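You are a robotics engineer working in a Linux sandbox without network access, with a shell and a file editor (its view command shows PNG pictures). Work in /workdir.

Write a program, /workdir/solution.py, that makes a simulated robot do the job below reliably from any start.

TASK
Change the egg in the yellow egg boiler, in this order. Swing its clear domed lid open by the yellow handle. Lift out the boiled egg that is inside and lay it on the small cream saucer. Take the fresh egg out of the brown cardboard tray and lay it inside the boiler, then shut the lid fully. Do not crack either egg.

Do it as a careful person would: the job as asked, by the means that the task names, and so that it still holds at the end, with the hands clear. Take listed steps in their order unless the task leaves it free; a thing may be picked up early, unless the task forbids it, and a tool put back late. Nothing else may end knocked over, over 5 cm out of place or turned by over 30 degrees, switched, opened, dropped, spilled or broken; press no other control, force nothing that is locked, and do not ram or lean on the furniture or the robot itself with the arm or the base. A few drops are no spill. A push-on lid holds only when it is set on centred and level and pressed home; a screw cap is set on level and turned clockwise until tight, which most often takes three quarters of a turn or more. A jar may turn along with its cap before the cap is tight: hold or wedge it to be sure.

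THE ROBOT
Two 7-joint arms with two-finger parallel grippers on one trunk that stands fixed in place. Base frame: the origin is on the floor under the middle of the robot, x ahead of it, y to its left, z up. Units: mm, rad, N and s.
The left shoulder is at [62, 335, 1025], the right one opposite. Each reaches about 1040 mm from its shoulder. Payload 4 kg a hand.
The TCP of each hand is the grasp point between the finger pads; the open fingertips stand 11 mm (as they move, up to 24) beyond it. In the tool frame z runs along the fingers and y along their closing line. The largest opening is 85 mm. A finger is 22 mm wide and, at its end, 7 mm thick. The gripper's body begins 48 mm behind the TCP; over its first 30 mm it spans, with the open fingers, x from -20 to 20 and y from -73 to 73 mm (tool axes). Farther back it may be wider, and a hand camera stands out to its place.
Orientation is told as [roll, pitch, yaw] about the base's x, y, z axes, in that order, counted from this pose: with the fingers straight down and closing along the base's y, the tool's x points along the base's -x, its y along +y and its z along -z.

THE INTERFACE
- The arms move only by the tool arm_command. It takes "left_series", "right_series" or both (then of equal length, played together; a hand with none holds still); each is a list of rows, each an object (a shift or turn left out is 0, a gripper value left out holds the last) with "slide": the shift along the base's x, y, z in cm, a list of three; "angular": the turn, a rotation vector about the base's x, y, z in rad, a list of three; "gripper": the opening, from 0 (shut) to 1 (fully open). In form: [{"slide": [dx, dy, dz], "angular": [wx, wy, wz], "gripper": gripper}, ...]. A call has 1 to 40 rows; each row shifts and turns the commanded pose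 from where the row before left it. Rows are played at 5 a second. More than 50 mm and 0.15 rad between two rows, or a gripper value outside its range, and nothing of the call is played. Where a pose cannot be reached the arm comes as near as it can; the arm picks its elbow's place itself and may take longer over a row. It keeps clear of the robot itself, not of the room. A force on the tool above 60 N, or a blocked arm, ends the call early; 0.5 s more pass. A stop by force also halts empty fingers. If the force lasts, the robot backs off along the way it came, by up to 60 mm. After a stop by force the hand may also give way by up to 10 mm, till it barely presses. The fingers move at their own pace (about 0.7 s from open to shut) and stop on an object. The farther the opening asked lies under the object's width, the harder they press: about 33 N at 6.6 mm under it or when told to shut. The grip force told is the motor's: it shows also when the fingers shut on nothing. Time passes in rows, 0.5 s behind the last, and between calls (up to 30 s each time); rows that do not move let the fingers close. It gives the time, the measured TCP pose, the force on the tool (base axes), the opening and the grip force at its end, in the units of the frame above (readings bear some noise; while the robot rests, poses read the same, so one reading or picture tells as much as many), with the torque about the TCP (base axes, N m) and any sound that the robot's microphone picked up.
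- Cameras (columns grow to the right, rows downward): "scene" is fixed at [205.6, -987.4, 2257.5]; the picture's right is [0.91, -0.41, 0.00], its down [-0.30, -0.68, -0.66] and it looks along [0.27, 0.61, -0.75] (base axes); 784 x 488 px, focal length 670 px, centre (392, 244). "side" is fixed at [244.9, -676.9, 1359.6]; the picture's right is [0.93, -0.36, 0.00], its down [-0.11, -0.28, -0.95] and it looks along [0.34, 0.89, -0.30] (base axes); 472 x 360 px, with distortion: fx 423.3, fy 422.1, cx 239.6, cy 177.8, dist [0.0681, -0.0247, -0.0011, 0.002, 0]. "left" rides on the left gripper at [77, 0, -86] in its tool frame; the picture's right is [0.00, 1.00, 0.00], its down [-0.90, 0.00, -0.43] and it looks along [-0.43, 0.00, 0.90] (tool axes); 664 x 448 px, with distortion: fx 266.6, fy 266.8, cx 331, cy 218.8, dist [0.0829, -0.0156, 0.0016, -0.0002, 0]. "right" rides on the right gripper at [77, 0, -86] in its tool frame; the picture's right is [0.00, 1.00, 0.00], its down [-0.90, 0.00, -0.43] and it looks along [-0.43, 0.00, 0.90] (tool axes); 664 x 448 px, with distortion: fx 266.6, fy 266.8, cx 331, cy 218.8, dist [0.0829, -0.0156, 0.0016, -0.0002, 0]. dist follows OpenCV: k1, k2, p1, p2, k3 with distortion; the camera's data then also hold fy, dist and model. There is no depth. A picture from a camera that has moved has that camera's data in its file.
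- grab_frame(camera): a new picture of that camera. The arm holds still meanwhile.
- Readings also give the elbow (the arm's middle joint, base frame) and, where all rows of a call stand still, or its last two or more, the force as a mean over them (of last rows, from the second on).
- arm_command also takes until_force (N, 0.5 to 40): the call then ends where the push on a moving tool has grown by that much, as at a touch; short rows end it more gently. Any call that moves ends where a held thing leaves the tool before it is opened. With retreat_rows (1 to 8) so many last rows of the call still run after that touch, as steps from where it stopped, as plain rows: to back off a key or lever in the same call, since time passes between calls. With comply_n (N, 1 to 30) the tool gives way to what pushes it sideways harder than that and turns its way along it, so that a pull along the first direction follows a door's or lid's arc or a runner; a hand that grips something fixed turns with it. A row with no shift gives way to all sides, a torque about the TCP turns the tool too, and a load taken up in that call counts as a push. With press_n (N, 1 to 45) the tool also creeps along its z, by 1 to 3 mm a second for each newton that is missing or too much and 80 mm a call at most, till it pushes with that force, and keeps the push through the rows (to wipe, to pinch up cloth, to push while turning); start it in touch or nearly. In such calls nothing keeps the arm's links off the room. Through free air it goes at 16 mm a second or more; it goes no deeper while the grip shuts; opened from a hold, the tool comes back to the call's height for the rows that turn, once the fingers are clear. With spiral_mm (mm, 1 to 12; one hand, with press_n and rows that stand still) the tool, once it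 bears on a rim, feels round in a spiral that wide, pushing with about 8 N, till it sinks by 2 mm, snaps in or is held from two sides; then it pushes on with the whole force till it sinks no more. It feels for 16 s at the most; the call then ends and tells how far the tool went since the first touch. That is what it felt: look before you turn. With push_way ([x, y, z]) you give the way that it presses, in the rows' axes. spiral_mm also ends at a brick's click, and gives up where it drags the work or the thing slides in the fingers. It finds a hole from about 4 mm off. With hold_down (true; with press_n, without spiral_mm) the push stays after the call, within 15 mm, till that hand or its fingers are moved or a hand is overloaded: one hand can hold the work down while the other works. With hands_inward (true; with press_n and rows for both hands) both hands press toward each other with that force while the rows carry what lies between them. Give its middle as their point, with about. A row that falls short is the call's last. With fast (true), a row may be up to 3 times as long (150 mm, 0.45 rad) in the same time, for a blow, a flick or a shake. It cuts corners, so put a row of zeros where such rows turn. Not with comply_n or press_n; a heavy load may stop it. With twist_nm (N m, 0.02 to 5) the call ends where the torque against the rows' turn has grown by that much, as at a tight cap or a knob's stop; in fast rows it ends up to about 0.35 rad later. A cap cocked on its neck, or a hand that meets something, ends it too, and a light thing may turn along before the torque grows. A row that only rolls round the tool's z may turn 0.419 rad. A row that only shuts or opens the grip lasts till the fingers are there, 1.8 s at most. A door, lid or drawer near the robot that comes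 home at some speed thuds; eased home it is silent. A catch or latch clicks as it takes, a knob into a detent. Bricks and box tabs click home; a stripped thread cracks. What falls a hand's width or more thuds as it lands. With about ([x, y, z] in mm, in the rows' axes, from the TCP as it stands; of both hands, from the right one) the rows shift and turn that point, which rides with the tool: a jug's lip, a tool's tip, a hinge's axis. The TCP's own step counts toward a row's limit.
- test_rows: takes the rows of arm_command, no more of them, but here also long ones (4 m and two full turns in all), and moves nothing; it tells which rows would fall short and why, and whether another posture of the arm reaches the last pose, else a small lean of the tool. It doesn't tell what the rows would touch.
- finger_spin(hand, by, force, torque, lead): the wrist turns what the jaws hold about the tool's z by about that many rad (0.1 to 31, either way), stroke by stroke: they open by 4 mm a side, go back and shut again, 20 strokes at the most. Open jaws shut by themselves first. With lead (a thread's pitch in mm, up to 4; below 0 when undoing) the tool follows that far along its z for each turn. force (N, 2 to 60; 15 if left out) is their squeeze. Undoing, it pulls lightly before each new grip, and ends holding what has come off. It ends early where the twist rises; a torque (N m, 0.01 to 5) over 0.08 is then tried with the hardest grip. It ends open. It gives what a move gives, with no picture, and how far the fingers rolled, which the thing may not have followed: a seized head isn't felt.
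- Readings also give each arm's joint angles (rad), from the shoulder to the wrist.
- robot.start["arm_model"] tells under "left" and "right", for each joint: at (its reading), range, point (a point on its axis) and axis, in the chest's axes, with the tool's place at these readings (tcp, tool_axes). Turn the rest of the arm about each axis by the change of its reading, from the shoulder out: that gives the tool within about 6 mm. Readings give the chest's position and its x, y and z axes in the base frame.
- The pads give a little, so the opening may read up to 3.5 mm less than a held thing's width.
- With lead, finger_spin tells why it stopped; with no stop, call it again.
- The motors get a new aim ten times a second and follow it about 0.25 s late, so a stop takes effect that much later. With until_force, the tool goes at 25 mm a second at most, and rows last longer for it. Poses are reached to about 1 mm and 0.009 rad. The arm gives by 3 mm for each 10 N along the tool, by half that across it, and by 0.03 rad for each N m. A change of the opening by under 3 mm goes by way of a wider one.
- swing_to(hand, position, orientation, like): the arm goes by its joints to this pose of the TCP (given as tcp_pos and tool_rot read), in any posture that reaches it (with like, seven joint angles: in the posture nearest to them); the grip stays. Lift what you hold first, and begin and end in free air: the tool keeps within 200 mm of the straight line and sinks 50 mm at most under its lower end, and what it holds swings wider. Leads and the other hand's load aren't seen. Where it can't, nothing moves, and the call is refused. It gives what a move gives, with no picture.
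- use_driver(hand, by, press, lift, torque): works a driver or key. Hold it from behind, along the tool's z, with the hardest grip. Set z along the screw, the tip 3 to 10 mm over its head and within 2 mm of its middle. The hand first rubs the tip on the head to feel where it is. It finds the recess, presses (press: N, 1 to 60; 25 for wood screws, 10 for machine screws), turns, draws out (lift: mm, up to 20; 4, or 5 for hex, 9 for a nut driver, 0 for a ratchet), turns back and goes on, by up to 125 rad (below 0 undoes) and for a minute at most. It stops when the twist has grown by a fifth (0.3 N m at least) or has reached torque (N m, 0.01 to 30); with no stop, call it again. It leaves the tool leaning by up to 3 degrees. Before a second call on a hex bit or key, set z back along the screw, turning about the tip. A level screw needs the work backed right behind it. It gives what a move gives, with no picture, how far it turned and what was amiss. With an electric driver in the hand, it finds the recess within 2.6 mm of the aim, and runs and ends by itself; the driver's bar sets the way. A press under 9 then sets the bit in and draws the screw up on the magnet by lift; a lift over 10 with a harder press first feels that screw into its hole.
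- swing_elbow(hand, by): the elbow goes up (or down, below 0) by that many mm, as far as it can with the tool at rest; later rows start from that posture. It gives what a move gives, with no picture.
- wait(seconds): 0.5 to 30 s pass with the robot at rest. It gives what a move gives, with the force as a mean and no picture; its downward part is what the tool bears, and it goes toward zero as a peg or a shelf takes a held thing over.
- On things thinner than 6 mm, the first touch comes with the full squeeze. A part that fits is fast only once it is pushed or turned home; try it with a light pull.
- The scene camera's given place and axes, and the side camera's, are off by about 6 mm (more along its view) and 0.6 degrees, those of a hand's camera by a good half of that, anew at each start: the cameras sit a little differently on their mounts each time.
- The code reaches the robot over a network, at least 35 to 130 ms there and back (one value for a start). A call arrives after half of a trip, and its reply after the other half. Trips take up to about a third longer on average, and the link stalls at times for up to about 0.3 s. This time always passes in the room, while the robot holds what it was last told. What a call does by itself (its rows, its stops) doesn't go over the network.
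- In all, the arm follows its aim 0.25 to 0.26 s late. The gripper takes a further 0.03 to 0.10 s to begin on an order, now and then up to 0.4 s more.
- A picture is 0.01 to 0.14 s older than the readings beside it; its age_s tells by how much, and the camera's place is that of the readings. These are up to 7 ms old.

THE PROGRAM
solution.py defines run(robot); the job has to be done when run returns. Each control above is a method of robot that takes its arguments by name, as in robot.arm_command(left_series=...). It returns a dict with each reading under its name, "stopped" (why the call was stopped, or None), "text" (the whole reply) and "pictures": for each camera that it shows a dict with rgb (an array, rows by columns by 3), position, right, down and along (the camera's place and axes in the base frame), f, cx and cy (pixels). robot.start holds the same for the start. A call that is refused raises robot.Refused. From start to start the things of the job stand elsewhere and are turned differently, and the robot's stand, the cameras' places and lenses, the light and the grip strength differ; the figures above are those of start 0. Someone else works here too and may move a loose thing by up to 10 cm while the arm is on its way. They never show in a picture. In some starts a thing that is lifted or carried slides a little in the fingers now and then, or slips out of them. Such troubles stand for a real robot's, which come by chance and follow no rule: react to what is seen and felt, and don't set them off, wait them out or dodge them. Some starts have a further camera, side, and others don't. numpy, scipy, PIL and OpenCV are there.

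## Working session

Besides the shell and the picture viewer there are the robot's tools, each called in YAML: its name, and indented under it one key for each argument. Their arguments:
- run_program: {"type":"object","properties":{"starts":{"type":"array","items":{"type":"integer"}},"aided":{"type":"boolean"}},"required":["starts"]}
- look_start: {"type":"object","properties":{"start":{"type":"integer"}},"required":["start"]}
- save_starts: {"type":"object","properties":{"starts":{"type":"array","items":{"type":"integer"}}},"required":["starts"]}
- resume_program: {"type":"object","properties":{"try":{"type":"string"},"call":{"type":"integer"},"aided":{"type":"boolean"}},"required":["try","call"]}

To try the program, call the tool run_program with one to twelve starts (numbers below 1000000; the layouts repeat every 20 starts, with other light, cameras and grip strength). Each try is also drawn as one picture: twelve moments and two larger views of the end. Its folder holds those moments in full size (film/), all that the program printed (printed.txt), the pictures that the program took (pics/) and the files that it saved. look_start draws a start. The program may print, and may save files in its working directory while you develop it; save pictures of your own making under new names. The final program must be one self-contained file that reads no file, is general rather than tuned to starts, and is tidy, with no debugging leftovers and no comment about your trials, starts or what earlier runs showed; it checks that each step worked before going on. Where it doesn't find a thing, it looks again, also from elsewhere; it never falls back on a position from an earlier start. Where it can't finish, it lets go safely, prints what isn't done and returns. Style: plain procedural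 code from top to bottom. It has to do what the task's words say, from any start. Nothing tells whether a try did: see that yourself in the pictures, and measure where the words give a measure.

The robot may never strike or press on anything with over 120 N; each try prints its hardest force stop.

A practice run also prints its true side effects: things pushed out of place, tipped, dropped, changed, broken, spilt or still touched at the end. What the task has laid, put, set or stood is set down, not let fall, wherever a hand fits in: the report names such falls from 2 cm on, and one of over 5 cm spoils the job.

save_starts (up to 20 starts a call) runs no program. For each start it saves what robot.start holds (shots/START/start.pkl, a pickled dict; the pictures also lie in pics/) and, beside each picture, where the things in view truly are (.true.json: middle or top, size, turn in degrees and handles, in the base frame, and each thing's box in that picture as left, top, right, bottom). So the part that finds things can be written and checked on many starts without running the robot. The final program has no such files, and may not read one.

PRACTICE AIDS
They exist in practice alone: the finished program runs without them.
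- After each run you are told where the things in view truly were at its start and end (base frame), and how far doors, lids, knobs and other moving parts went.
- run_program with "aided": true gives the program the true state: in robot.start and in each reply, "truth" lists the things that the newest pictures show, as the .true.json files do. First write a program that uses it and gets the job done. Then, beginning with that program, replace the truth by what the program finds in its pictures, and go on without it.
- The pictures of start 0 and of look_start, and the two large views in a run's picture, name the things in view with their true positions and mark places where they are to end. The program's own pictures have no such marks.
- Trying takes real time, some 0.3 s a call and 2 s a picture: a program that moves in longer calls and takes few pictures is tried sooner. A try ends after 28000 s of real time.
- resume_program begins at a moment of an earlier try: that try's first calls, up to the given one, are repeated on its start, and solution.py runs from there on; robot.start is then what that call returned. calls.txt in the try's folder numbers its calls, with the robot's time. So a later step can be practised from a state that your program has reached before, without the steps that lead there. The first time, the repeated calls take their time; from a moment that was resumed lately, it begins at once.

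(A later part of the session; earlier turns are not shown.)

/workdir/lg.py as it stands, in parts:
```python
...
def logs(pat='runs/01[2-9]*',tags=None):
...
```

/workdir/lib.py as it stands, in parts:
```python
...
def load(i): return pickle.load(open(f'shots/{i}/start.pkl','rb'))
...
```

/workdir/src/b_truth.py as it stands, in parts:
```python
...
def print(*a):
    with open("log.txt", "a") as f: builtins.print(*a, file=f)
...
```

run_program:
  starts: [1012,2413,3814,5215,6616,8017,9418,10819,12200,13601]

```text
start 1012: the program ran to its end; ended at 226 s after 111 calls; force stops 0; side effects: none; picture: runs/026_start1012/film.png
truly, at the start (base frame, mm): egg boiler lid middle [683.0, 40.0, 1058.0], turned to 22.7 degrees (shut 0.0, open 100.0); egg middle [715.0, 42.0, 984.0], turned 85.0 degrees; saucer top [418.0, 232.0, 905.0], turned -100.0 degrees; egg middle [389.0, -42.0, 924.0], turned -20.0 degrees; egg boiler top [660.0, 40.0, 945.0], turned -90.0 degrees; egg tray middle [420.0, -80.0, 915.0], turned 90.0 degrees; saucer middle [418.0, 232.0, 911.0], turned -100.0 degrees; milk jug middle [429.0, -330.0, 968.0], turned -180.0 degrees; egg boiler switch middle [549.0, 40.0, 915.0], turned to -0.0 degrees (shut 0.0, open 40.0); pressure cooker switch middle [513.0, 360.0, 935.0], turned to -0.0 degrees (shut 0.0, open 40.0); frother jug middle [650.0, -218.0, 1000.0], turned -120.0 degrees; pressure cooker lid middle [659.0, 360.0, 1105.0], turned to -0.0 degrees (shut 0.0, open 98.0); milk frother switch middle [569.0, -222.0, 915.0], turned to -0.0 degrees (shut 0.0, open 40.0); pressure cooker lock middle [690.0, 360.0, 1136.0], turned to 0.0 degrees (shut 0.0, open 90.0); milk frother middle [651.0, -200.0, 924.0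], turned -90.0 degrees; egg boiler middle [659.0, 40.0, 938.0], turned -90.0 degrees
truly, at the end (base frame, mm): egg boiler lid middle [660.0, 40.0, 1025.0], turned to -0.0 degrees (shut 0.0, open 100.0); egg middle [410.0, 229.0, 925.0], turned -86.0 degrees; saucer top [418.0, 232.0, 905.0], turned -100.0 degrees; egg middle [660.0, 39.0, 982.0], turned -7.0 degrees; egg boiler top [661.0, 40.0, 945.0], turned -90.0 degrees; milk jug middle [429.0, -330.0, 968.0], turned -180.0 degrees; saucer middle [418.0, 232.0, 911.0], turned -100.0 degrees; pressure cooker switch middle [513.0, 360.0, 935.0], turned to -0.0 degrees (shut 0.0, open 40.0); pressure cooker lid middle [659.0, 360.0, 1105.0], turned to -0.0 degrees (shut 0.0, open 98.0); rice cup middle [420.0, 560.0, 948.0], turned 90.0 degrees; pressure cooker lock middle [690.0, 360.0, 1136.0], turned to 0.0 degrees (shut 0.0, open 90.0); milk frother switch middle [569.0, -222.0, 915.0], turned to -0.0 degrees (shut 0.0, open 40.0); pressure cooker middle [659.0, 360.0, 995.0], turned -90.0 degrees; egg tray middle [420.0, -80.0, 915.0], turned 90.0 degrees; frother jug middle [650.0, -218.0, 1000.0], turned -120.0 degrees
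truly, parts that move: egg boiler lid turns from 0 (shut) to 100 (open) degrees: 22.7 at the start, -0 to 89.3 on the way, -0 at the end; egg boiler switch turns from 0 (shut) to 40 (open) degrees: -0 at the start, -0 to -0 on the way, -0 at the end; pressure cooker switch turns from 0 (shut) to 40 (open) degrees: -0 at the start, -0 to -0 on the way, -0 at the end; pressure cooker lid turns from 0 (shut) to 98 (open) degrees: -0 at the start, -0 to -0 on the way, -0 at the end; milk frother switch turns from 0 (shut) to 40 (open) degrees: -0 at the start, -0 to -0 on the way, -0 at the end; pressure cooker lock turns from 0 (shut) to 90 (open) degrees: 0 at the start, 0 to 0 on the way, 0 at the end; egg boiler socket switch turns from 0 (shut) to 40 (open) degrees: 40 at the start, 40 to 40 on the way, 40 at the end; milk frother socket switch turns from 0 (shut) to 40 (open) degrees: 40 at the start, 40 to 40 on the way, 40 at the end
The egg is changed and the lid is shut.

start 2413: the program ran to its end; ended at 182 s after 97 calls; force stops 0; side effects: coffee grinder is still touched; picture: runs/026_start2413/film.png
truly, at the start (base frame, mm): egg boiler lid middle [683.0, -60.0, 1058.0], turned to 22.7 degrees (shut 0.0, open 100.0); egg middle [715.0, -59.0, 984.0], turned 85.0 degrees; saucer top [425.0, 212.0, 905.0], turned 81.0 degrees; egg middle [389.0, -143.0, 924.0], turned -20.0 degrees; egg boiler top [660.0, -60.0, 945.0], turned -90.0 degrees; egg tray middle [420.0, -180.0, 915.0], turned 90.0 degrees; saucer middle [425.0, 212.0, 911.0], turned 81.0 degrees; pressure cooker lid middle [659.0, 260.0, 1105.0], turned to -0.0 degrees (shut 0.0, open 98.0); pressure cooker switch middle [513.0, 260.0, 935.0], turned to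 -0.0 degrees (shut 0.0, open 40.0); pressure cooker lock middle [690.0, 260.0, 1136.0], turned to 0.0 degrees (shut 0.0, open 90.0); milk jug middle [429.0, -430.0, 968.0], turned -180.0 degrees; egg boiler switch middle [549.0, -60.0, 915.0], turned to -0.0 degrees (shut 0.0, open 40.0); milk frother switch middle [569.0, -322.0, 915.0], turned to -0.0 degrees (shut 0.0, open 40.0); frother jug middle [650.0, -318.0, 1000.0], turned -120.0 degrees; pressure cooker middle [659.0, 260.0, 995.0], turned -90.0 degrees
truly, at the end (base frame, mm): egg boiler lid middle [798.0, -58.0, 1076.0], turned to 89.5 degrees (shut 0.0, open 100.0); egg middle [421.0, 217.0, 924.0], turned -83.0 degrees; saucer top [425.0, 212.0, 905.0], turned 81.0 degrees; egg middle [659.0, -58.0, 982.0], turned -7.0 degrees; egg boiler top [660.0, -59.0, 945.0], turned -89.0 degrees; milk frother plug middle [936.0, -300.0, 1070.0], turned -90.0 degrees; egg boiler socket switch middle [931.0, -60.0, 1106.0], turned to 40.0 degrees (shut 0.0, open 40.0); egg boiler plug middle [936.0, -60.0, 1070.0], turned -90.0 degrees; milk frother cord middle [859.0, -300.0, 936.0]; egg boiler cord middle [867.0, -59.0, 938.0]; frother jug middle [650.0, -318.0, 1000.0], turned -120.0 degrees; milk frother middle [651.0, -300.0, 924.0], turned -90.0 degrees; egg boiler middle [659.0, -59.0, 938.0], turned -89.0 degrees; rice cup middle [420.0, 460.0, 948.0], turned 90.0 degrees; saucer middle [425.0, 212.0, 911.0], turned 81.0 degrees; pressure cooker switch middle [513.0, 260.0, 935.0], turned to -0.0 degrees (shut 0.0, open 40.0)
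truly, parts that move: egg boiler lid turns from 0 (shut) to 100 (open) degrees: 22.7 at the start, 22.4 to 89.5 on the way, 89.5 at the end; pressure cooker lid turns from 0 (shut) to 98 (open) degrees: -0 at the start, -0 to -0 on the way, -0 at the end; pressure cooker switch turns from 0 (shut) to 40 (open) degrees: -0 at the start, -0 to -0 on the way, -0 at the end; pressure cooker lock turns from 0 (shut) to 90 (open) degrees: 0 at the start, 0 to 0 on the way, 0 at the end; egg boiler switch turns from 0 (shut) to 40 (open) degrees: -0 at the start, -0 to -0 on the way, -0 at the end; milk frother switch turns from 0 (shut) to 40 (open) degrees: -0 at the start, -0 to -0 on the way, -0 at the end; egg boiler socket switch turns from 0 (shut) to 40 (open) degrees: 40 at the start, 40 to 40 on the way, 40 at the end; milk frother socket switch turns from 0 (shut) to 40 (open) degrees: 40 at the start, 40 to 40 on the way, 40 at the end
Stopped: the right arm fell short of a pose (None). Not done: shut the lid.

start 3814: the program ran to its end; ended at 222 s after 111 calls; force stops 0; side effects: none; picture: runs/026_start3814/film.png
truly, at the start (base frame, mm): egg boiler lid middle [733.0, -10.0, 1058.0], turned to 22.7 degrees (shut 0.0, open 100.0); egg middle [765.0, -9.0, 984.0], turned 85.0 degrees; saucer top [434.0, 193.0, 905.0], turned 6.0 degrees; egg middle [439.0, -93.0, 924.0], turned -20.0 degrees; egg boiler top [710.0, -10.0, 945.0], turned -90.0 degrees; saucer middle [434.0, 193.0, 911.0], turned 6.0 degrees; egg tray middle [470.0, -130.0, 915.0], turned 90.0 degrees; milk jug middle [479.0, -380.0, 968.0], turned -180.0 degrees; pressure cooker switch middle [563.0, 310.0, 935.0], turned to -0.0 degrees (shut 0.0,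 open 40.0); pressure cooker lid middle [709.0, 310.0, 1105.0], turned to -0.0 degrees (shut 0.0, open 98.0); egg boiler switch middle [599.0, -10.0, 915.0], turned to -0.0 degrees (shut 0.0, open 40.0); pressure cooker lock middle [740.0, 310.0, 1136.0], turned to 0.0 degrees (shut 0.0, open 90.0)
truly, at the end (base frame, mm): egg boiler lid middle [711.0, -10.0, 1025.0], turned to -0.0 degrees (shut 0.0, open 100.0); egg middle [426.0, 195.0, 924.0], turned -78.0 degrees; saucer top [434.0, 193.0, 905.0], turned 6.0 degrees; egg middle [713.0, -8.0, 981.0], turned -12.0 degrees; egg boiler top [712.0, -10.0, 945.0], turned -90.0 degrees; milk jug middle [479.0, -380.0, 968.0], turned -180.0 degrees; rice cup middle [470.0, 510.0, 948.0], turned 90.0 degrees; saucer middle [434.0, 193.0, 911.0], turned 6.0 degrees; pressure cooker switch middle [563.0, 310.0, 935.0], turned to -0.0 degrees (shut 0.0, open 40.0); egg tray middle [470.0, -130.0, 915.0], turned 90.0 degrees; pressure cooker lid middle [709.0, 310.0, 1105.0], turned to -0.0 degrees (shut 0.0, open 98.0); pressure cooker lock middle [740.0, 310.0, 1136.0], turned to 0.0 degrees (shut 0.0, open 90.0)
truly, parts that move: egg boiler lid turns from 0 (shut) to 100 (open) degrees: 22.7 at the start, 0 to 88.3 on the way, -0 at the end; pressure cooker switch turns from 0 (shut) to 40 (open) degrees: -0 at the start, -0 to -0 on the way, -0 at the end; pressure cooker lid turns from 0 (shut) to 98 (open) degrees: -0 at the start, -0 to -0 on the way, -0 at the end; egg boiler switch turns from 0 (shut) to 40 (open) degrees: -0 at the start, -0 to -0 on the way, -0 at the end; pressure cooker lock turns from 0 (shut) to 90 (open) degrees: 0 at the start, 0 to 0 on the way, 0 at the end; milk frother switch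 turns from 0 (shut) to 40 (open) degrees: -0 at the start, -0 to -0 on the way, -0 at the end; egg boiler socket switch turns from 0 (shut) to 40 (open) degrees: 40 at the start, 40 to 40 on the way, 40 at the end; milk frother socket switch turns from 0 (shut) to 40 (open) degrees: 40 at the start, 40 to 40 on the way, 40 at the end
The egg is changed and the lid is shut.

start 5215: the program ran to its end; ended at 227 s after 109 calls; force stops 0; side effects: none; picture: runs/026_start5215/film.png
truly, at the start (base frame, mm): egg boiler lid middle [683.0, -10.0, 1058.0], turned to 22.7 degrees (shut 0.0, open 100.0); egg middle [715.0, -8.0, 984.0], turned 85.0 degrees; saucer top [401.0, 91.0, 905.0], turned -174.0 degrees; egg middle [389.0, -92.0, 924.0], turned -20.0 degrees; egg boiler top [660.0, -10.0, 945.0], turned -90.0 degrees; saucer middle [401.0, 91.0, 911.0], turned -174.0 degrees; egg tray middle [420.0, -130.0, 915.0], turned 90.0 degrees; milk jug middle [429.0, -380.0, 968.0], turned -180.0 degrees; pressure cooker lid middle [659.0, 310.0, 1105.0], turned to -0.0 degrees (shut 0.0, open 98.0); pressure cooker switch middle [513.0, 310.0, 935.0], turned to -0.0 degrees (shut 0.0, open 40.0); pressure cooker lock middle [690.0, 310.0, 1136.0], turned to 0.0 degrees (shut 0.0, open 90.0); milk frother switch middle [569.0, -272.0, 915.0], turned to -0.0 degrees (shut 0.0, open 40.0); egg boiler switch middle [549.0, -10.0, 915.0], turned to -0.0 degrees (shut 0.0, open 40.0); frother jug middle [650.0, -268.0, 1000.0], turned -120.0 degrees; pressure cooker middle [659.0, 310.0, 995.0], turned -90.0 degrees
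truly, at the end (base frame, mm): egg boiler lid middle [660.0, -11.0, 1025.0], turned to -0.0 degrees (shut 0.0, open 100.0); egg middle [396.0, 98.0, 924.0], turned -102.0 degrees; saucer top [401.0, 91.0, 905.0], turned -174.0 degrees; egg middle [661.0, -8.0, 982.0], turned -9.0 degrees; egg boiler top [661.0, -11.0, 945.0], turned -91.0 degrees; milk jug middle [429.0, -380.0, 968.0], turned -180.0 degrees; rice cup middle [420.0, 510.0, 948.0], turned 90.0 degrees; pressure cooker switch middle [513.0, 310.0, 935.0], turned to -0.0 degrees (shut 0.0, open 40.0); pressure cooker lid middle [659.0, 310.0, 1105.0], turned to -0.0 degrees (shut 0.0, open 98.0); pressure cooker lock middle [690.0, 310.0, 1136.0], turned to 0.0 degrees (shut 0.0, open 90.0); egg tray middle [420.0, -130.0, 915.0], turned 90.0 degrees; milk frother switch middle [569.0, -272.0, 915.0], turned to -0.0 degrees (shut 0.0, open 40.0); saucer middle [401.0, 91.0, 911.0], turned -174.0 degrees; frother jug middle [650.0, -268.0, 1000.0], turned -120.0 degrees; pressure cooker middle [659.0, 310.0, 995.0], turned -90.0 degrees
truly, parts that move: egg boiler lid turns from 0 (shut) to 100 (open) degrees: 22.7 at the start, -0 to 88.8 on the way, -0 at the end; pressure cooker lid turns from 0 (shut) to 98 (open) degrees: -0 at the start, -0 to -0 on the way, -0 at the end; pressure cooker switch turns from 0 (shut) to 40 (open) degrees: -0 at the start, -0 to -0 on the way, -0 at the end; pressure cooker lock turns from 0 (shut) to 90 (open) degrees: 0 at the start, 0 to 0 on the way, 0 at the end; milk frother switch turns from 0 (shut) to 40 (open) degrees: -0 at the start, -0 to -0 on the way, -0 at the end; egg boiler switch turns from 0 (shut) to 40 (open) degrees: -0 at the start, -0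 to -0 on the way, -0 at the end; egg boiler socket switch turns from 0 (shut) to 40 (open) degrees: 40 at the start, 40 to 40 on the way, 40 at the end; milk frother socket switch turns from 0 (shut) to 40 (open) degrees: 40 at the start, 40 to 40 on the way, 40 at the end
The egg is changed and the lid is shut.

start 6616: the program ran to its end; ended at 230 s after 111 calls; force stops 0; side effects: none; picture: runs/026_start6616/film.png
truly, at the start (base frame, mm): egg boiler lid middle [733.0, -10.0, 1058.0], turned to 22.7 degrees (shut 0.0, open 100.0); egg middle [765.0, -8.0, 984.0], turned 85.0 degrees; saucer top [459.0, 264.0, 905.0], turned 95.0 degrees; egg middle [439.0, -92.0, 924.0], turned -20.0 degrees; egg boiler top [710.0, -10.0, 945.0], turned -90.0 degrees; egg tray middle [470.0, -130.0, 915.0], turned 90.0 degrees; saucer middle [459.0, 264.0, 911.0], turned 95.0 degrees; milk jug middle [479.0, -380.0, 968.0], turned -180.0 degrees; pressure cooker switch middle [563.0, 310.0, 935.0], turned to -0.0 degrees (shut 0.0, open 40.0); pressure cooker lid middle [709.0, 310.0, 1105.0], turned to -0.0 degrees (shut 0.0, open 98.0); egg boiler switch middle [599.0, -10.0, 915.0], turned to -0.0 degrees (shut 0.0, open 40.0); milk frother switch middle [619.0, -272.0, 915.0], turned to -0.0 degrees (shut 0.0, open 40.0); pressure cooker lock middle [740.0, 310.0, 1136.0], turned to 0.0 degrees (shut 0.0, open 90.0); frother jug middle [700.0, -268.0, 1000.0], turned -120.0 degrees
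truly, at the end (base frame, mm): egg boiler lid middle [711.0, -10.0, 1025.0], turned to -0.0 degrees (shut 0.0, open 100.0); egg middle [450.0, 264.0, 924.0], turned -69.0 degrees; saucer top [459.0, 264.0, 905.0], turned 95.0 degrees; egg middle [712.0, -10.0, 981.0], turned -10.0 degrees; egg boiler top [712.0, -10.0, 945.0], turned -89.0 degrees; milk jug middle [479.0, -380.0, 968.0], turned -180.0 degrees; saucer middle [459.0, 264.0, 911.0], turned 95.0 degrees; rice cup middle [470.0, 510.0, 948.0], turned 90.0 degrees; pressure cooker switch middle [563.0, 310.0, 935.0], turned to -0.0 degrees (shut 0.0, open 40.0); pressure cooker lid middle [709.0, 310.0, 1105.0], turned to -0.0 degrees (shut 0.0, open 98.0); egg tray middle [470.0, -130.0, 915.0], turned 90.0 degrees; pressure cooker lock middle [740.0, 310.0, 1136.0], turned to 0.0 degrees (shut 0.0, open 90.0); milk frother switch middle [619.0, -272.0, 915.0], turned to -0.0 degrees (shut 0.0, open 40.0)
truly, parts that move: egg boiler lid turns from 0 (shut) to 100 (open) degrees: 22.7 at the start, -0 to 85.9 on the way, -0 at the end; pressure cooker switch turns from 0 (shut) to 40 (open) degrees: -0 at the start, -0 to -0 on the way, -0 at the end; pressure cooker lid turns from 0 (shut) to 98 (open) degrees: -0 at the start, -0 to -0 on the way, -0 at the end; egg boiler switch turns from 0 (shut) to 40 (open) degrees: -0 at the start, -0 to -0 on the way, -0 at the end; milk frother switch turns from 0 (shut) to 40 (open) degrees: -0 at the start, -0 to -0 on the way, -0 at the end; pressure cooker lock turns from 0 (shut) to 90 (open) degrees: 0 at the start, 0 to 0 on the way, 0 at the end; egg boiler socket switch turns from 0 (shut) to 40 (open) degrees: 40 at the start, 40 to 40 on the way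, 40 at the end; milk frother socket switch turns from 0 (shut) to 40 (open) degrees: 40 at the start, 40 to 40 on the way, 40 at the end
The egg is changed and the lid is shut.

start 8017: the program ran to its end; ended at 223 s after 111 calls; force stops 0; side effects: none; picture: runs/026_start8017/film.png
truly, at the start (base frame, mm): egg boiler lid middle [683.0, -10.0, 1058.0], turned to 22.7 degrees (shut 0.0, open 100.0); egg middle [715.0, -8.0, 984.0], turned 85.0 degrees; saucer top [406.0, 71.0, 905.0], turned 70.0 degrees; egg middle [389.0, -92.0, 924.0], turned -20.0 degrees; egg boiler top [660.0, -10.0, 945.0], turned -90.0 degrees; saucer middle [406.0, 71.0, 911.0], turned 70.0 degrees; egg tray middle [420.0, -130.0, 915.0], turned 90.0 degrees; milk jug middle [429.0, -380.0, 968.0], turned -180.0 degrees; pressure cooker lid middle [659.0, 310.0, 1105.0], turned to -0.0 degrees (shut 0.0, open 98.0); pressure cooker switch middle [513.0, 310.0, 935.0], turned to -0.0 degrees (shut 0.0, open 40.0); egg boiler switch middle [549.0, -10.0, 915.0], turned to -0.0 degrees (shut 0.0, open 40.0); pressure cooker lock middle [690.0, 310.0, 1136.0], turned to 0.0 degrees (shut 0.0, open 90.0); frother jug middle [650.0, -268.0, 1000.0], turned -120.0 degrees; milk frother switch middle [569.0, -272.0, 915.0], turned to -0.0 degrees (shut 0.0, open 40.0); pressure cooker middle [659.0, 310.0, 995.0], turned -90.0 degrees; egg boiler middle [659.0, -10.0, 938.0], turned -90.0 degrees
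truly, at the end (base frame, mm): egg boiler lid middle [661.0, -10.0, 1025.0], turned to -0.0 degrees (shut 0.0, open 100.0); egg middle [406.0, 76.0, 924.0], turned -107.0 degrees; saucer top [406.0, 71.0, 905.0], turned 70.0 degrees; egg middle [662.0, -8.0, 981.0], turned -13.0 degrees; egg boiler top [662.0, -10.0, 945.0], turned -89.0 degrees; milk jug middle [429.0, -380.0, 968.0], turned -180.0 degrees; rice cup middle [420.0, 510.0, 948.0], turned 90.0 degrees; pressure cooker switch middle [513.0, 310.0, 935.0], turned to -0.0 degrees (shut 0.0, open 40.0); pressure cooker lid middle [659.0, 310.0, 1105.0], turned to -0.0 degrees (shut 0.0, open 98.0); pressure cooker lock middle [690.0, 310.0, 1136.0], turned to 0.0 degrees (shut 0.0, open 90.0); egg tray middle [420.0, -130.0, 915.0], turned 90.0 degrees; milk frother switch middle [569.0, -272.0, 915.0], turned to -0.0 degrees (shut 0.0, open 40.0); frother jug middle [650.0, -268.0, 1000.0], turned -120.0 degrees; pressure cooker middle [659.0, 310.0, 995.0], turned -90.0 degrees; saucer middle [406.0, 71.0, 911.0], turned 70.0 degrees
truly, parts that move: egg boiler lid turns from 0 (shut) to 100 (open) degrees: 22.7 at the start, -0 to 88.7 on the way, -0 at the end; pressure cooker lid turns from 0 (shut) to 98 (open) degrees: -0 at the start, -0 to -0 on the way, -0 at the end; pressure cooker switch turns from 0 (shut) to 40 (open) degrees: -0 at the start, -0 to -0 on the way, -0 at the end; egg boiler switch turns from 0 (shut) to 40 (open) degrees: -0 at the start, -0 to -0 on the way, -0 at the end; pressure cooker lock turns from 0 (shut) to 90 (open) degrees: 0 at the start, 0 to 0 on the way, 0 at the end; milk frother switch turns from 0 (shut) to 40 (open) degrees: -0 at the start, -0 to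 -0 on the way, -0 at the end; egg boiler socket switch turns from 0 (shut) to 40 (open) degrees: 40 at the start, 40 to 40 on the way, 40 at the end; milk frother socket switch turns from 0 (shut) to 40 (open) degrees: 40 at the start, 40 to 40 on the way, 40 at the end
The egg is changed and the lid is shut.

start 9418: the program ran to its end; ended at 230 s after 110 calls; force stops 0; side effects: none; picture: runs/026_start9418/film.png
truly, at the start (base frame, mm): egg boiler lid middle [683.0, -10.0, 1058.0], turned to 22.7 degrees (shut 0.0, open 100.0); egg middle [715.0, -8.0, 984.0], turned 85.0 degrees; saucer top [404.0, 277.0, 905.0], turned -43.0 degrees; egg middle [389.0, -92.0, 924.0], turned -20.0 degrees; egg boiler top [660.0, -10.0, 945.0], turned -90.0 degrees; egg tray middle [420.0, -130.0, 915.0], turned 90.0 degrees; saucer middle [404.0, 277.0, 911.0], turned -43.0 degrees; milk jug middle [429.0, -380.0, 968.0], turned -180.0 degrees; pressure cooker switch middle [513.0, 310.0, 935.0], turned to -0.0 degrees (shut 0.0, open 40.0); pressure cooker lid middle [659.0, 310.0, 1105.0], turned to -0.0 degrees (shut 0.0, open 98.0); pressure cooker lock middle [690.0, 310.0, 1136.0], turned to 0.0 degrees (shut 0.0, open 90.0); egg boiler switch middle [549.0, -10.0, 915.0], turned to -0.0 degrees (shut 0.0, open 40.0); frother jug middle [650.0, -268.0, 1000.0], turned -120.0 degrees; milk frother switch middle [569.0, -272.0, 915.0], turned to -0.0 degrees (shut 0.0, open 40.0); pressure cooker middle [659.0, 310.0, 995.0], turned -90.0 degrees; rice cup middle [420.0, 510.0, 948.0], turned 90.0 degrees
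truly, at the end (base frame, mm): egg boiler lid middle [660.0, -10.0, 1025.0], turned to -0.0 degrees (shut 0.0, open 100.0); egg middle [396.0, 280.0, 924.0], turned -75.0 degrees; saucer top [404.0, 277.0, 905.0], turned -43.0 degrees; egg middle [661.0, -9.0, 981.0], turned -11.0 degrees; egg boiler top [661.0, -10.0, 945.0], turned -90.0 degrees; milk jug middle [429.0, -380.0, 968.0], turned -180.0 degrees; saucer middle [404.0, 277.0, 911.0], turned -43.0 degrees; rice cup middle [420.0, 510.0, 948.0], turned 90.0 degrees; pressure cooker switch middle [513.0, 310.0, 935.0], turned to -0.0 degrees (shut 0.0, open 40.0); pressure cooker lid middle [659.0, 310.0, 1105.0], turned to -0.0 degrees (shut 0.0, open 98.0); pressure cooker lock middle [690.0, 310.0, 1136.0], turned to 0.0 degrees (shut 0.0, open 90.0); egg tray middle [420.0, -130.0, 915.0], turned 90.0 degrees; milk frother switch middle [569.0, -272.0, 915.0], turned to -0.0 degrees (shut 0.0, open 40.0); frother jug middle [650.0, -268.0, 1000.0], turned -120.0 degrees; pressure cooker middle [659.0, 310.0, 995.0], turned -90.0 degrees; coffee grinder switch middle [639.0, -556.0, 1045.0], turned to -0.0 degrees (shut 0.0, open 40.0)
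truly, parts that move: egg boiler lid turns from 0 (shut) to 100 (open) degrees: 22.7 at the start, -0 to 89 on the way, -0 at the end; pressure cooker switch turns from 0 (shut) to 40 (open) degrees: -0 at the start, -0 to -0 on the way, -0 at the end; pressure cooker lid turns from 0 (shut) to 98 (open) degrees: -0 at the start, -0 to -0 on the way, -0 at the end; pressure cooker lock turns from 0 (shut) to 90 (open) degrees: 0 at the start, 0 to 0 on the way, 0 at the end; egg boiler switch turns from 0 (shut) to 40 (open) degrees: -0 at the start, -0 to -0 on the way, -0 at the end; milk frother switch turns from 0 (shut) to 40 (open) degrees: -0 at the start, -0 to -0 on the way, -0 at the end; egg boiler socket switch turns from 0 (shut) to 40 (open) degrees: 40 at the start, 40 to 40 on the way, 40 at the end; milk frother socket switch turns from 0 (shut) to 40 (open) degrees: 40 at the start, 40 to 40 on the way, 40 at the end
The egg is changed and the lid is shut.

start 10819: the program ran to its end; ended at 221 s after 110 calls; force stops 0; side effects: none; picture: runs/026_start10819/film.png
truly, at the start (base frame, mm): egg boiler lid middle [733.0, -10.0, 1058.0], turned to 22.7 degrees (shut 0.0, open 100.0); egg middle [765.0, -8.0, 984.0], turned 85.0 degrees; saucer top [451.0, 264.0, 905.0], turned -178.0 degrees; egg middle [439.0, -92.0, 924.0], turned -20.0 degrees; egg boiler top [710.0, -10.0, 945.0], turned -90.0 degrees; egg tray middle [470.0, -130.0, 915.0], turned 90.0 degrees; saucer middle [451.0, 264.0, 911.0], turned -178.0 degrees; pressure cooker switch middle [563.0, 310.0, 935.0], turned to -0.0 degrees (shut 0.0, open 40.0); milk jug middle [479.0, -380.0, 968.0], turned -180.0 degrees; egg boiler switch middle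 [599.0, -10.0, 915.0], turned to -0.0 degrees (shut 0.0, open 40.0); pressure cooker lid middle [709.0, 310.0, 1105.0], turned to -0.0 degrees (shut 0.0, open 98.0); pressure cooker lock middle [740.0, 310.0, 1136.0], turned to 0.0 degrees (shut 0.0, open 90.0); milk frother switch middle [619.0, -272.0, 915.0], turned to -0.0 degrees (shut 0.0, open 40.0); frother jug middle [700.0, -268.0, 1000.0], turned -120.0 degrees
truly, at the end (base frame, mm): egg boiler lid middle [711.0, -10.0, 1025.0], turned to -0.0 degrees (shut 0.0, open 100.0); egg middle [444.0, 266.0, 924.0], turned -77.0 degrees; saucer top [451.0, 264.0, 905.0], turned -178.0 degrees; egg middle [712.0, -9.0, 982.0], turned -8.0 degrees; egg boiler top [712.0, -10.0, 945.0], turned -90.0 degrees; milk jug middle [479.0, -380.0, 968.0], turned -180.0 degrees; saucer middle [451.0, 264.0, 911.0], turned -178.0 degrees; rice cup middle [470.0, 510.0, 948.0], turned 90.0 degrees; pressure cooker switch middle [563.0, 310.0, 935.0], turned to -0.0 degrees (shut 0.0, open 40.0); pressure cooker lid middle [709.0, 310.0, 1105.0], turned to -0.0 degrees (shut 0.0, open 98.0); egg tray middle [471.0, -130.0, 915.0], turned 90.0 degrees; pressure cooker lock middle [740.0, 310.0, 1136.0], turned to 0.0 degrees (shut 0.0, open 90.0); milk frother switch middle [619.0, -272.0, 915.0], turned to -0.0 degrees (shut 0.0, open 40.0)
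truly, parts that move: egg boiler lid turns from 0 (shut) to 100 (open) degrees: 22.7 at the start, -0 to 89.6 on the way, -0 at the end; pressure cooker switch turns from 0 (shut) to 40 (open) degrees: -0 at the start, -0 to -0 on the way, -0 at the end; egg boiler switch turns from 0 (shut) to 40 (open) degrees: -0 at the start, -0 to -0 on the way, -0 at the end; pressure cooker lid turns from 0 (shut) to 98 (open) degrees: -0 at the start, -0 to -0 on the way, -0 at the end; pressure cooker lock turns from 0 (shut) to 90 (open) degrees: 0 at the start, 0 to 0 on the way, 0 at the end; milk frother switch turns from 0 (shut) to 40 (open) degrees: -0 at the start, -0 to -0 on the way, -0 at the end; egg boiler socket switch turns from 0 (shut) to 40 (open) degrees: 40 at the start, 40 to 40 on the way, 40 at the end; milk frother socket switch turns from 0 (shut) to 40 (open) degrees: 40 at the start, 40 to 40 on the way, 40 at the end
The egg is changed and the lid is shut.

start 12200: the program ran to its end; ended at 227 s after 112 calls; force stops 0; side effects: none; picture: runs/026_start12200/film.png
truly, at the start (base frame, mm): egg boiler lid middle [733.0, -10.0, 1058.0], turned to 22.7 degrees (shut 0.0, open 100.0); egg middle [765.0, -8.0, 984.0], turned 85.0 degrees; saucer top [462.0, 107.0, 905.0], turned -160.0 degrees; egg middle [439.0, -92.0, 924.0], turned -20.0 degrees; egg boiler top [710.0, -10.0, 945.0], turned -90.0 degrees; saucer middle [462.0, 107.0, 911.0], turned -160.0 degrees; egg tray middle [470.0, -130.0, 915.0], turned 90.0 degrees; milk jug middle [479.0, -380.0, 968.0], turned -180.0 degrees; pressure cooker switch middle [563.0, 310.0, 935.0], turned to -0.0 degrees (shut 0.0, open 40.0); pressure cooker lid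 middle [709.0, 310.0, 1105.0], turned to -0.0 degrees (shut 0.0, open 98.0); pressure cooker lock middle [740.0, 310.0, 1136.0], turned to 0.0 degrees (shut 0.0, open 90.0); milk frother switch middle [619.0, -272.0, 915.0], turned to -0.0 degrees (shut 0.0, open 40.0); egg boiler switch middle [599.0, -10.0, 915.0], turned to -0.0 degrees (shut 0.0, open 40.0)
truly, at the end (base frame, mm): egg boiler lid middle [710.0, -9.0, 1025.0], turned to -0.0 degrees (shut 0.0, open 100.0); egg middle [457.0, 118.0, 924.0], turned -81.0 degrees; saucer top [462.0, 107.0, 905.0], turned -160.0 degrees; egg middle [710.0, -10.0, 982.0], turned -7.0 degrees; egg boiler top [711.0, -9.0, 945.0], turned -89.0 degrees; milk jug middle [479.0, -380.0, 968.0], turned -180.0 degrees; rice cup middle [470.0, 510.0, 948.0], turned 90.0 degrees; pressure cooker switch middle [563.0, 310.0, 935.0], turned to -0.0 degrees (shut 0.0, open 40.0); pressure cooker lid middle [709.0, 310.0, 1105.0], turned to -0.0 degrees (shut 0.0, open 98.0); egg tray middle [470.0, -130.0, 915.0], turned 90.0 degrees; saucer middle [462.0, 107.0, 911.0], turned -160.0 degrees; pressure cooker lock middle [740.0, 310.0, 1136.0], turned to 0.0 degrees (shut 0.0, open 90.0)
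truly, parts that move: egg boiler lid turns from 0 (shut) to 100 (open) degrees: 22.7 at the start, -0 to 88.2 on the way, -0 at the end; pressure cooker switch turns from 0 (shut) to 40 (open) degrees: -0 at the start, -0 to -0 on the way, -0 at the end; pressure cooker lid turns from 0 (shut) to 98 (open) degrees: -0 at the start, -0 to -0 on the way, -0 at the end; pressure cooker lock turns from 0 (shut) to 90 (open) degrees: 0 at the start, 0 to 0 on the way, 0 at the end; milk frother switch turns from 0 (shut) to 40 (open) degrees: -0 at the start, -0 to -0 on the way, -0 at the end; egg boiler switch turns from 0 (shut) to 40 (open) degrees: -0 at the start, -0 to -0 on the way, -0 at the end; egg boiler socket switch turns from 0 (shut) to 40 (open) degrees: 40 at the start, 40 to 40 on the way, 40 at the end; milk frother socket switch turns from 0 (shut) to 40 (open) degrees: 40 at the start, 40 to 40 on the way, 40 at the end
The egg is changed and the lid is shut.

start 13601: the program ran to its end; ended at 224 s after 111 calls; force stops 0; side effects: none; picture: runs/026_start13601/film.png
truly, at the start (base frame, mm): egg boiler lid middle [683.0, -10.0, 1058.0], turned to 22.7 degrees (shut 0.0, open 100.0); egg middle [715.0, -9.0, 984.0], turned 85.0 degrees; saucer top [396.0, 209.0, 905.0], turned 109.0 degrees; egg middle [389.0, -93.0, 924.0], turned -20.0 degrees; egg boiler top [660.0, -10.0, 945.0], turned -90.0 degrees; saucer middle [396.0, 209.0, 911.0], turned 109.0 degrees; egg tray middle [420.0, -130.0, 915.0], turned 90.0 degrees; pressure cooker switch middle [513.0, 310.0, 935.0], turned to -0.0 degrees (shut 0.0, open 40.0); pressure cooker lid middle [659.0, 310.0, 1105.0], turned to -0.0 degrees (shut 0.0,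 open 98.0); milk jug middle [429.0, -380.0, 968.0], turned -180.0 degrees; egg boiler switch middle [549.0, -10.0, 915.0], turned to -0.0 degrees (shut 0.0, open 40.0); pressure cooker lock middle [690.0, 310.0, 1136.0], turned to 0.0 degrees (shut 0.0, open 90.0); frother jug middle [650.0, -268.0, 1000.0], turned -120.0 degrees; milk frother switch middle [569.0, -272.0, 915.0], turned to -0.0 degrees (shut 0.0, open 40.0); pressure cooker middle [659.0, 310.0, 995.0], turned -90.0 degrees; egg boiler middle [659.0, -10.0, 938.0], turned -90.0 degrees
truly, at the end (base frame, mm): egg boiler lid middle [660.0, -9.0, 1025.0], turned to -0.0 degrees (shut 0.0, open 100.0); egg middle [394.0, 216.0, 924.0], turned -90.0 degrees; saucer top [396.0, 209.0, 905.0], turned 109.0 degrees; egg middle [661.0, -9.0, 982.0], turned -4.0 degrees; egg boiler top [661.0, -9.0, 945.0], turned -89.0 degrees; milk jug middle [429.0, -380.0, 968.0], turned -180.0 degrees; rice cup middle [420.0, 510.0, 948.0], turned 90.0 degrees; pressure cooker switch middle [513.0, 310.0, 935.0], turned to -0.0 degrees (shut 0.0, open 40.0); saucer middle [396.0, 209.0, 911.0], turned 109.0 degrees; pressure cooker lid middle [659.0, 310.0, 1105.0], turned to -0.0 degrees (shut 0.0, open 98.0); pressure cooker lock middle [690.0, 310.0, 1136.0], turned to 0.0 degrees (shut 0.0, open 90.0); egg tray middle [420.0, -130.0, 915.0], turned 90.0 degrees; milk frother switch middle [569.0, -272.0, 915.0], turned to -0.0 degrees (shut 0.0, open 40.0); frother jug middle [650.0, -268.0, 1000.0], turned -120.0 degrees; pressure cooker middle [659.0, 310.0, 995.0], turned -90.0 degrees
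truly, parts that move: egg boiler lid turns from 0 (shut) to 100 (open) degrees: 22.7 at the start, -0 to 89.6 on the way, -0 at the end; pressure cooker switch turns from 0 (shut) to 40 (open) degrees: -0 at the start, -0 to -0 on the way, -0 at the end; pressure cooker lid turns from 0 (shut) to 98 (open) degrees: -0 at the start, -0 to -0 on the way, -0 at the end; egg boiler switch turns from 0 (shut) to 40 (open) degrees: -0 at the start, -0 to -0 on the way, -0 at the end; pressure cooker lock turns from 0 (shut) to 90 (open) degrees: 0 at the start, 0 to 0 on the way, 0 at the end; milk frother switch turns from 0 (shut) to 40 (open) degrees: -0 at the start, -0 to -0 on the way, -0 at the end; egg boiler socket switch turns from 0 (shut) to 40 (open) degrees: 40 at the start, 40 to 40 on the way, 40 at the end; milk frother socket switch turns from 0 (shut) to 40 (open) degrees: 40 at the start, 40 to 40 on the way, 40 at the end
The egg is changed and the lid is shut.
```

View /workdir/runs/026_start2413/film.png

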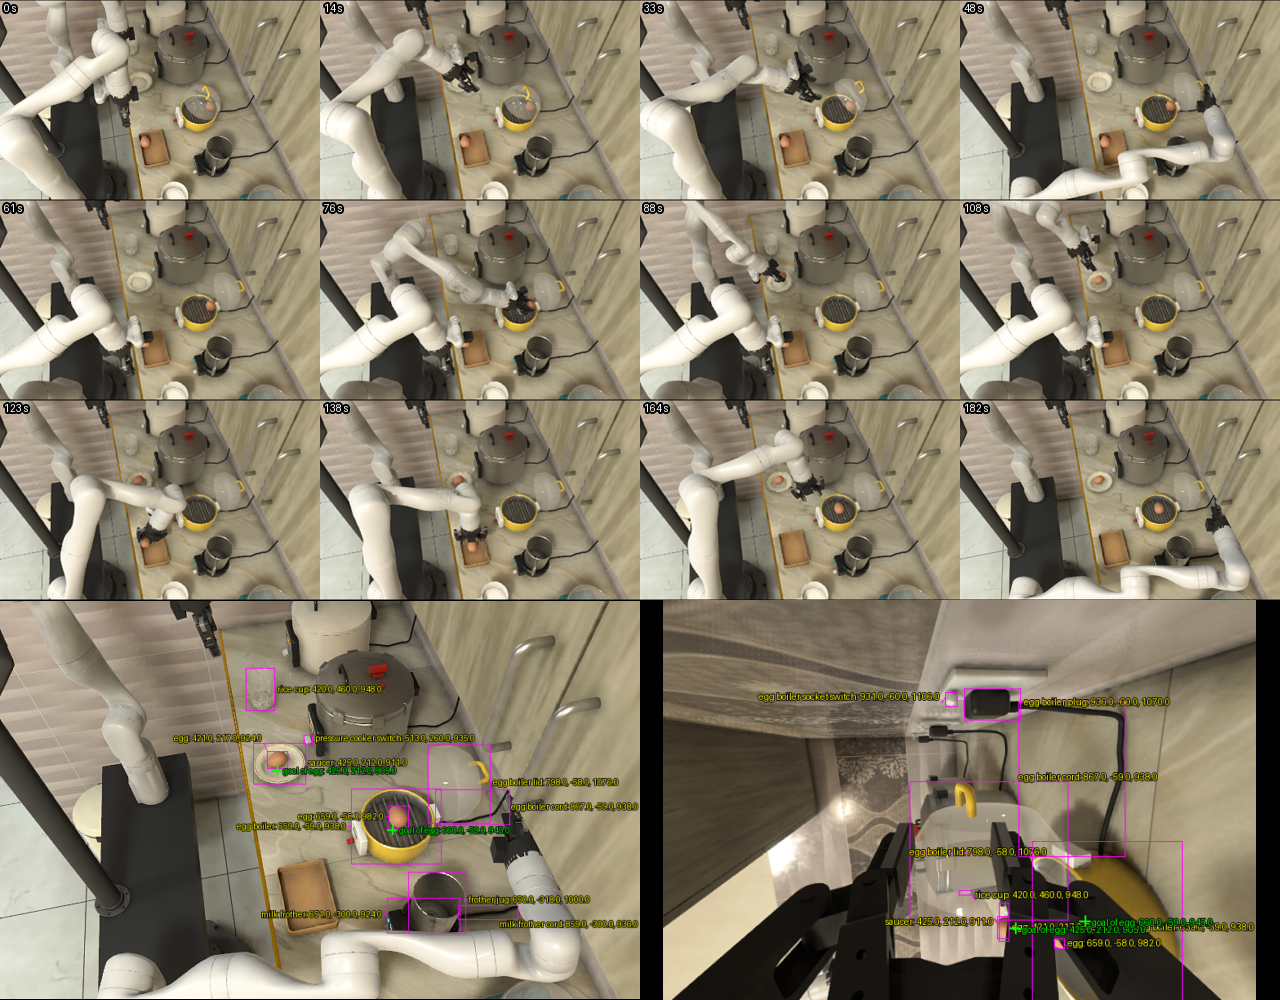

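```bash
cd /workdir; tail -8 runs/026_start2413/calls.txt; ls runs/026_start2413 runs/026_start2413/film; grep -h "grinder" -r shots/*/pics/*.true.json | head -3; python - <<'E'
import json,glob,pickle,lg
seen={}
for f in glob.glob('/workdir/shots/*/pics/*.true.json'):
    t=json.load(open(f));t=t if isinstance(t,list) else t.get('things',t)
    b=[x for x in t if x['name']=='egg boiler lid']
    for x in t:
        if 'grinder' in x['name'] and b: seen[(x['name'],tuple(b[0]['pivot']))]={k:v for k,v in x.items() if k!='box'}
for p in lg.logs('runs/0[12]*'):
    t=p.get('truth',[]);b=[x for x in t if x['name']=='egg boiler lid']
    for x in t:
        if 'grinder' in x['name']: seen[(x['name'],tuple(round(v,-1) for v in b[0]['pivot']) if b else None)]={k:v for k,v in x.items() if k!='box'}
for k,v in seen.items(): print(k,v)
E
```

```text
90 164.1 s arm_command
91 167.5 s arm_command
92 170.4 s arm_command
93 170.5 s grab_frame
94 176.3 s arm_command
95 177.7 s arm_command
96 179.2 s arm_command
97 182.2 s arm_command
runs/026_start2413:
calls.txt
film
film.png
pics
printed.txt
solution.py

runs/026_start2413/film:
00_0s.png
01_14s.png
02_33s.png
03_48s.png
04_61s.png
05_76s.png
06_88s.png
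07_108s.png
08_123s.png
09_138s.png
10_164s.png
11_182s.png
('coffee grinder switch', (750.0, 40.0, 980.0)) {'name': 'coffee grinder switch', 'centre': [639.0, -506.0, 1045.0], 'handles': [[635.0, -506.0, 1044.0]], 'moves': 'turns', 'axis': [0.0, 1.0, 0.0], 'pivot': [650.0, -506.0, 1049.0], 'now': -0.0, 'shut_open': [0.0, 40.0]}
('coffee grinder switch', (710.0, -10.0, 980.0)) {'name': 'coffee grinder switch', 'centre': [589.0, -556.0, 1045.0], 'handles': [[585.0, -556.0, 1044.0]], 'moves': 'turns', 'axis': [0.0, 1.0, 0.0], 'pivot': [600.0, -556.0, 1049.0], 'now': -0.0, 'shut_open': [0.0, 40.0]}
```

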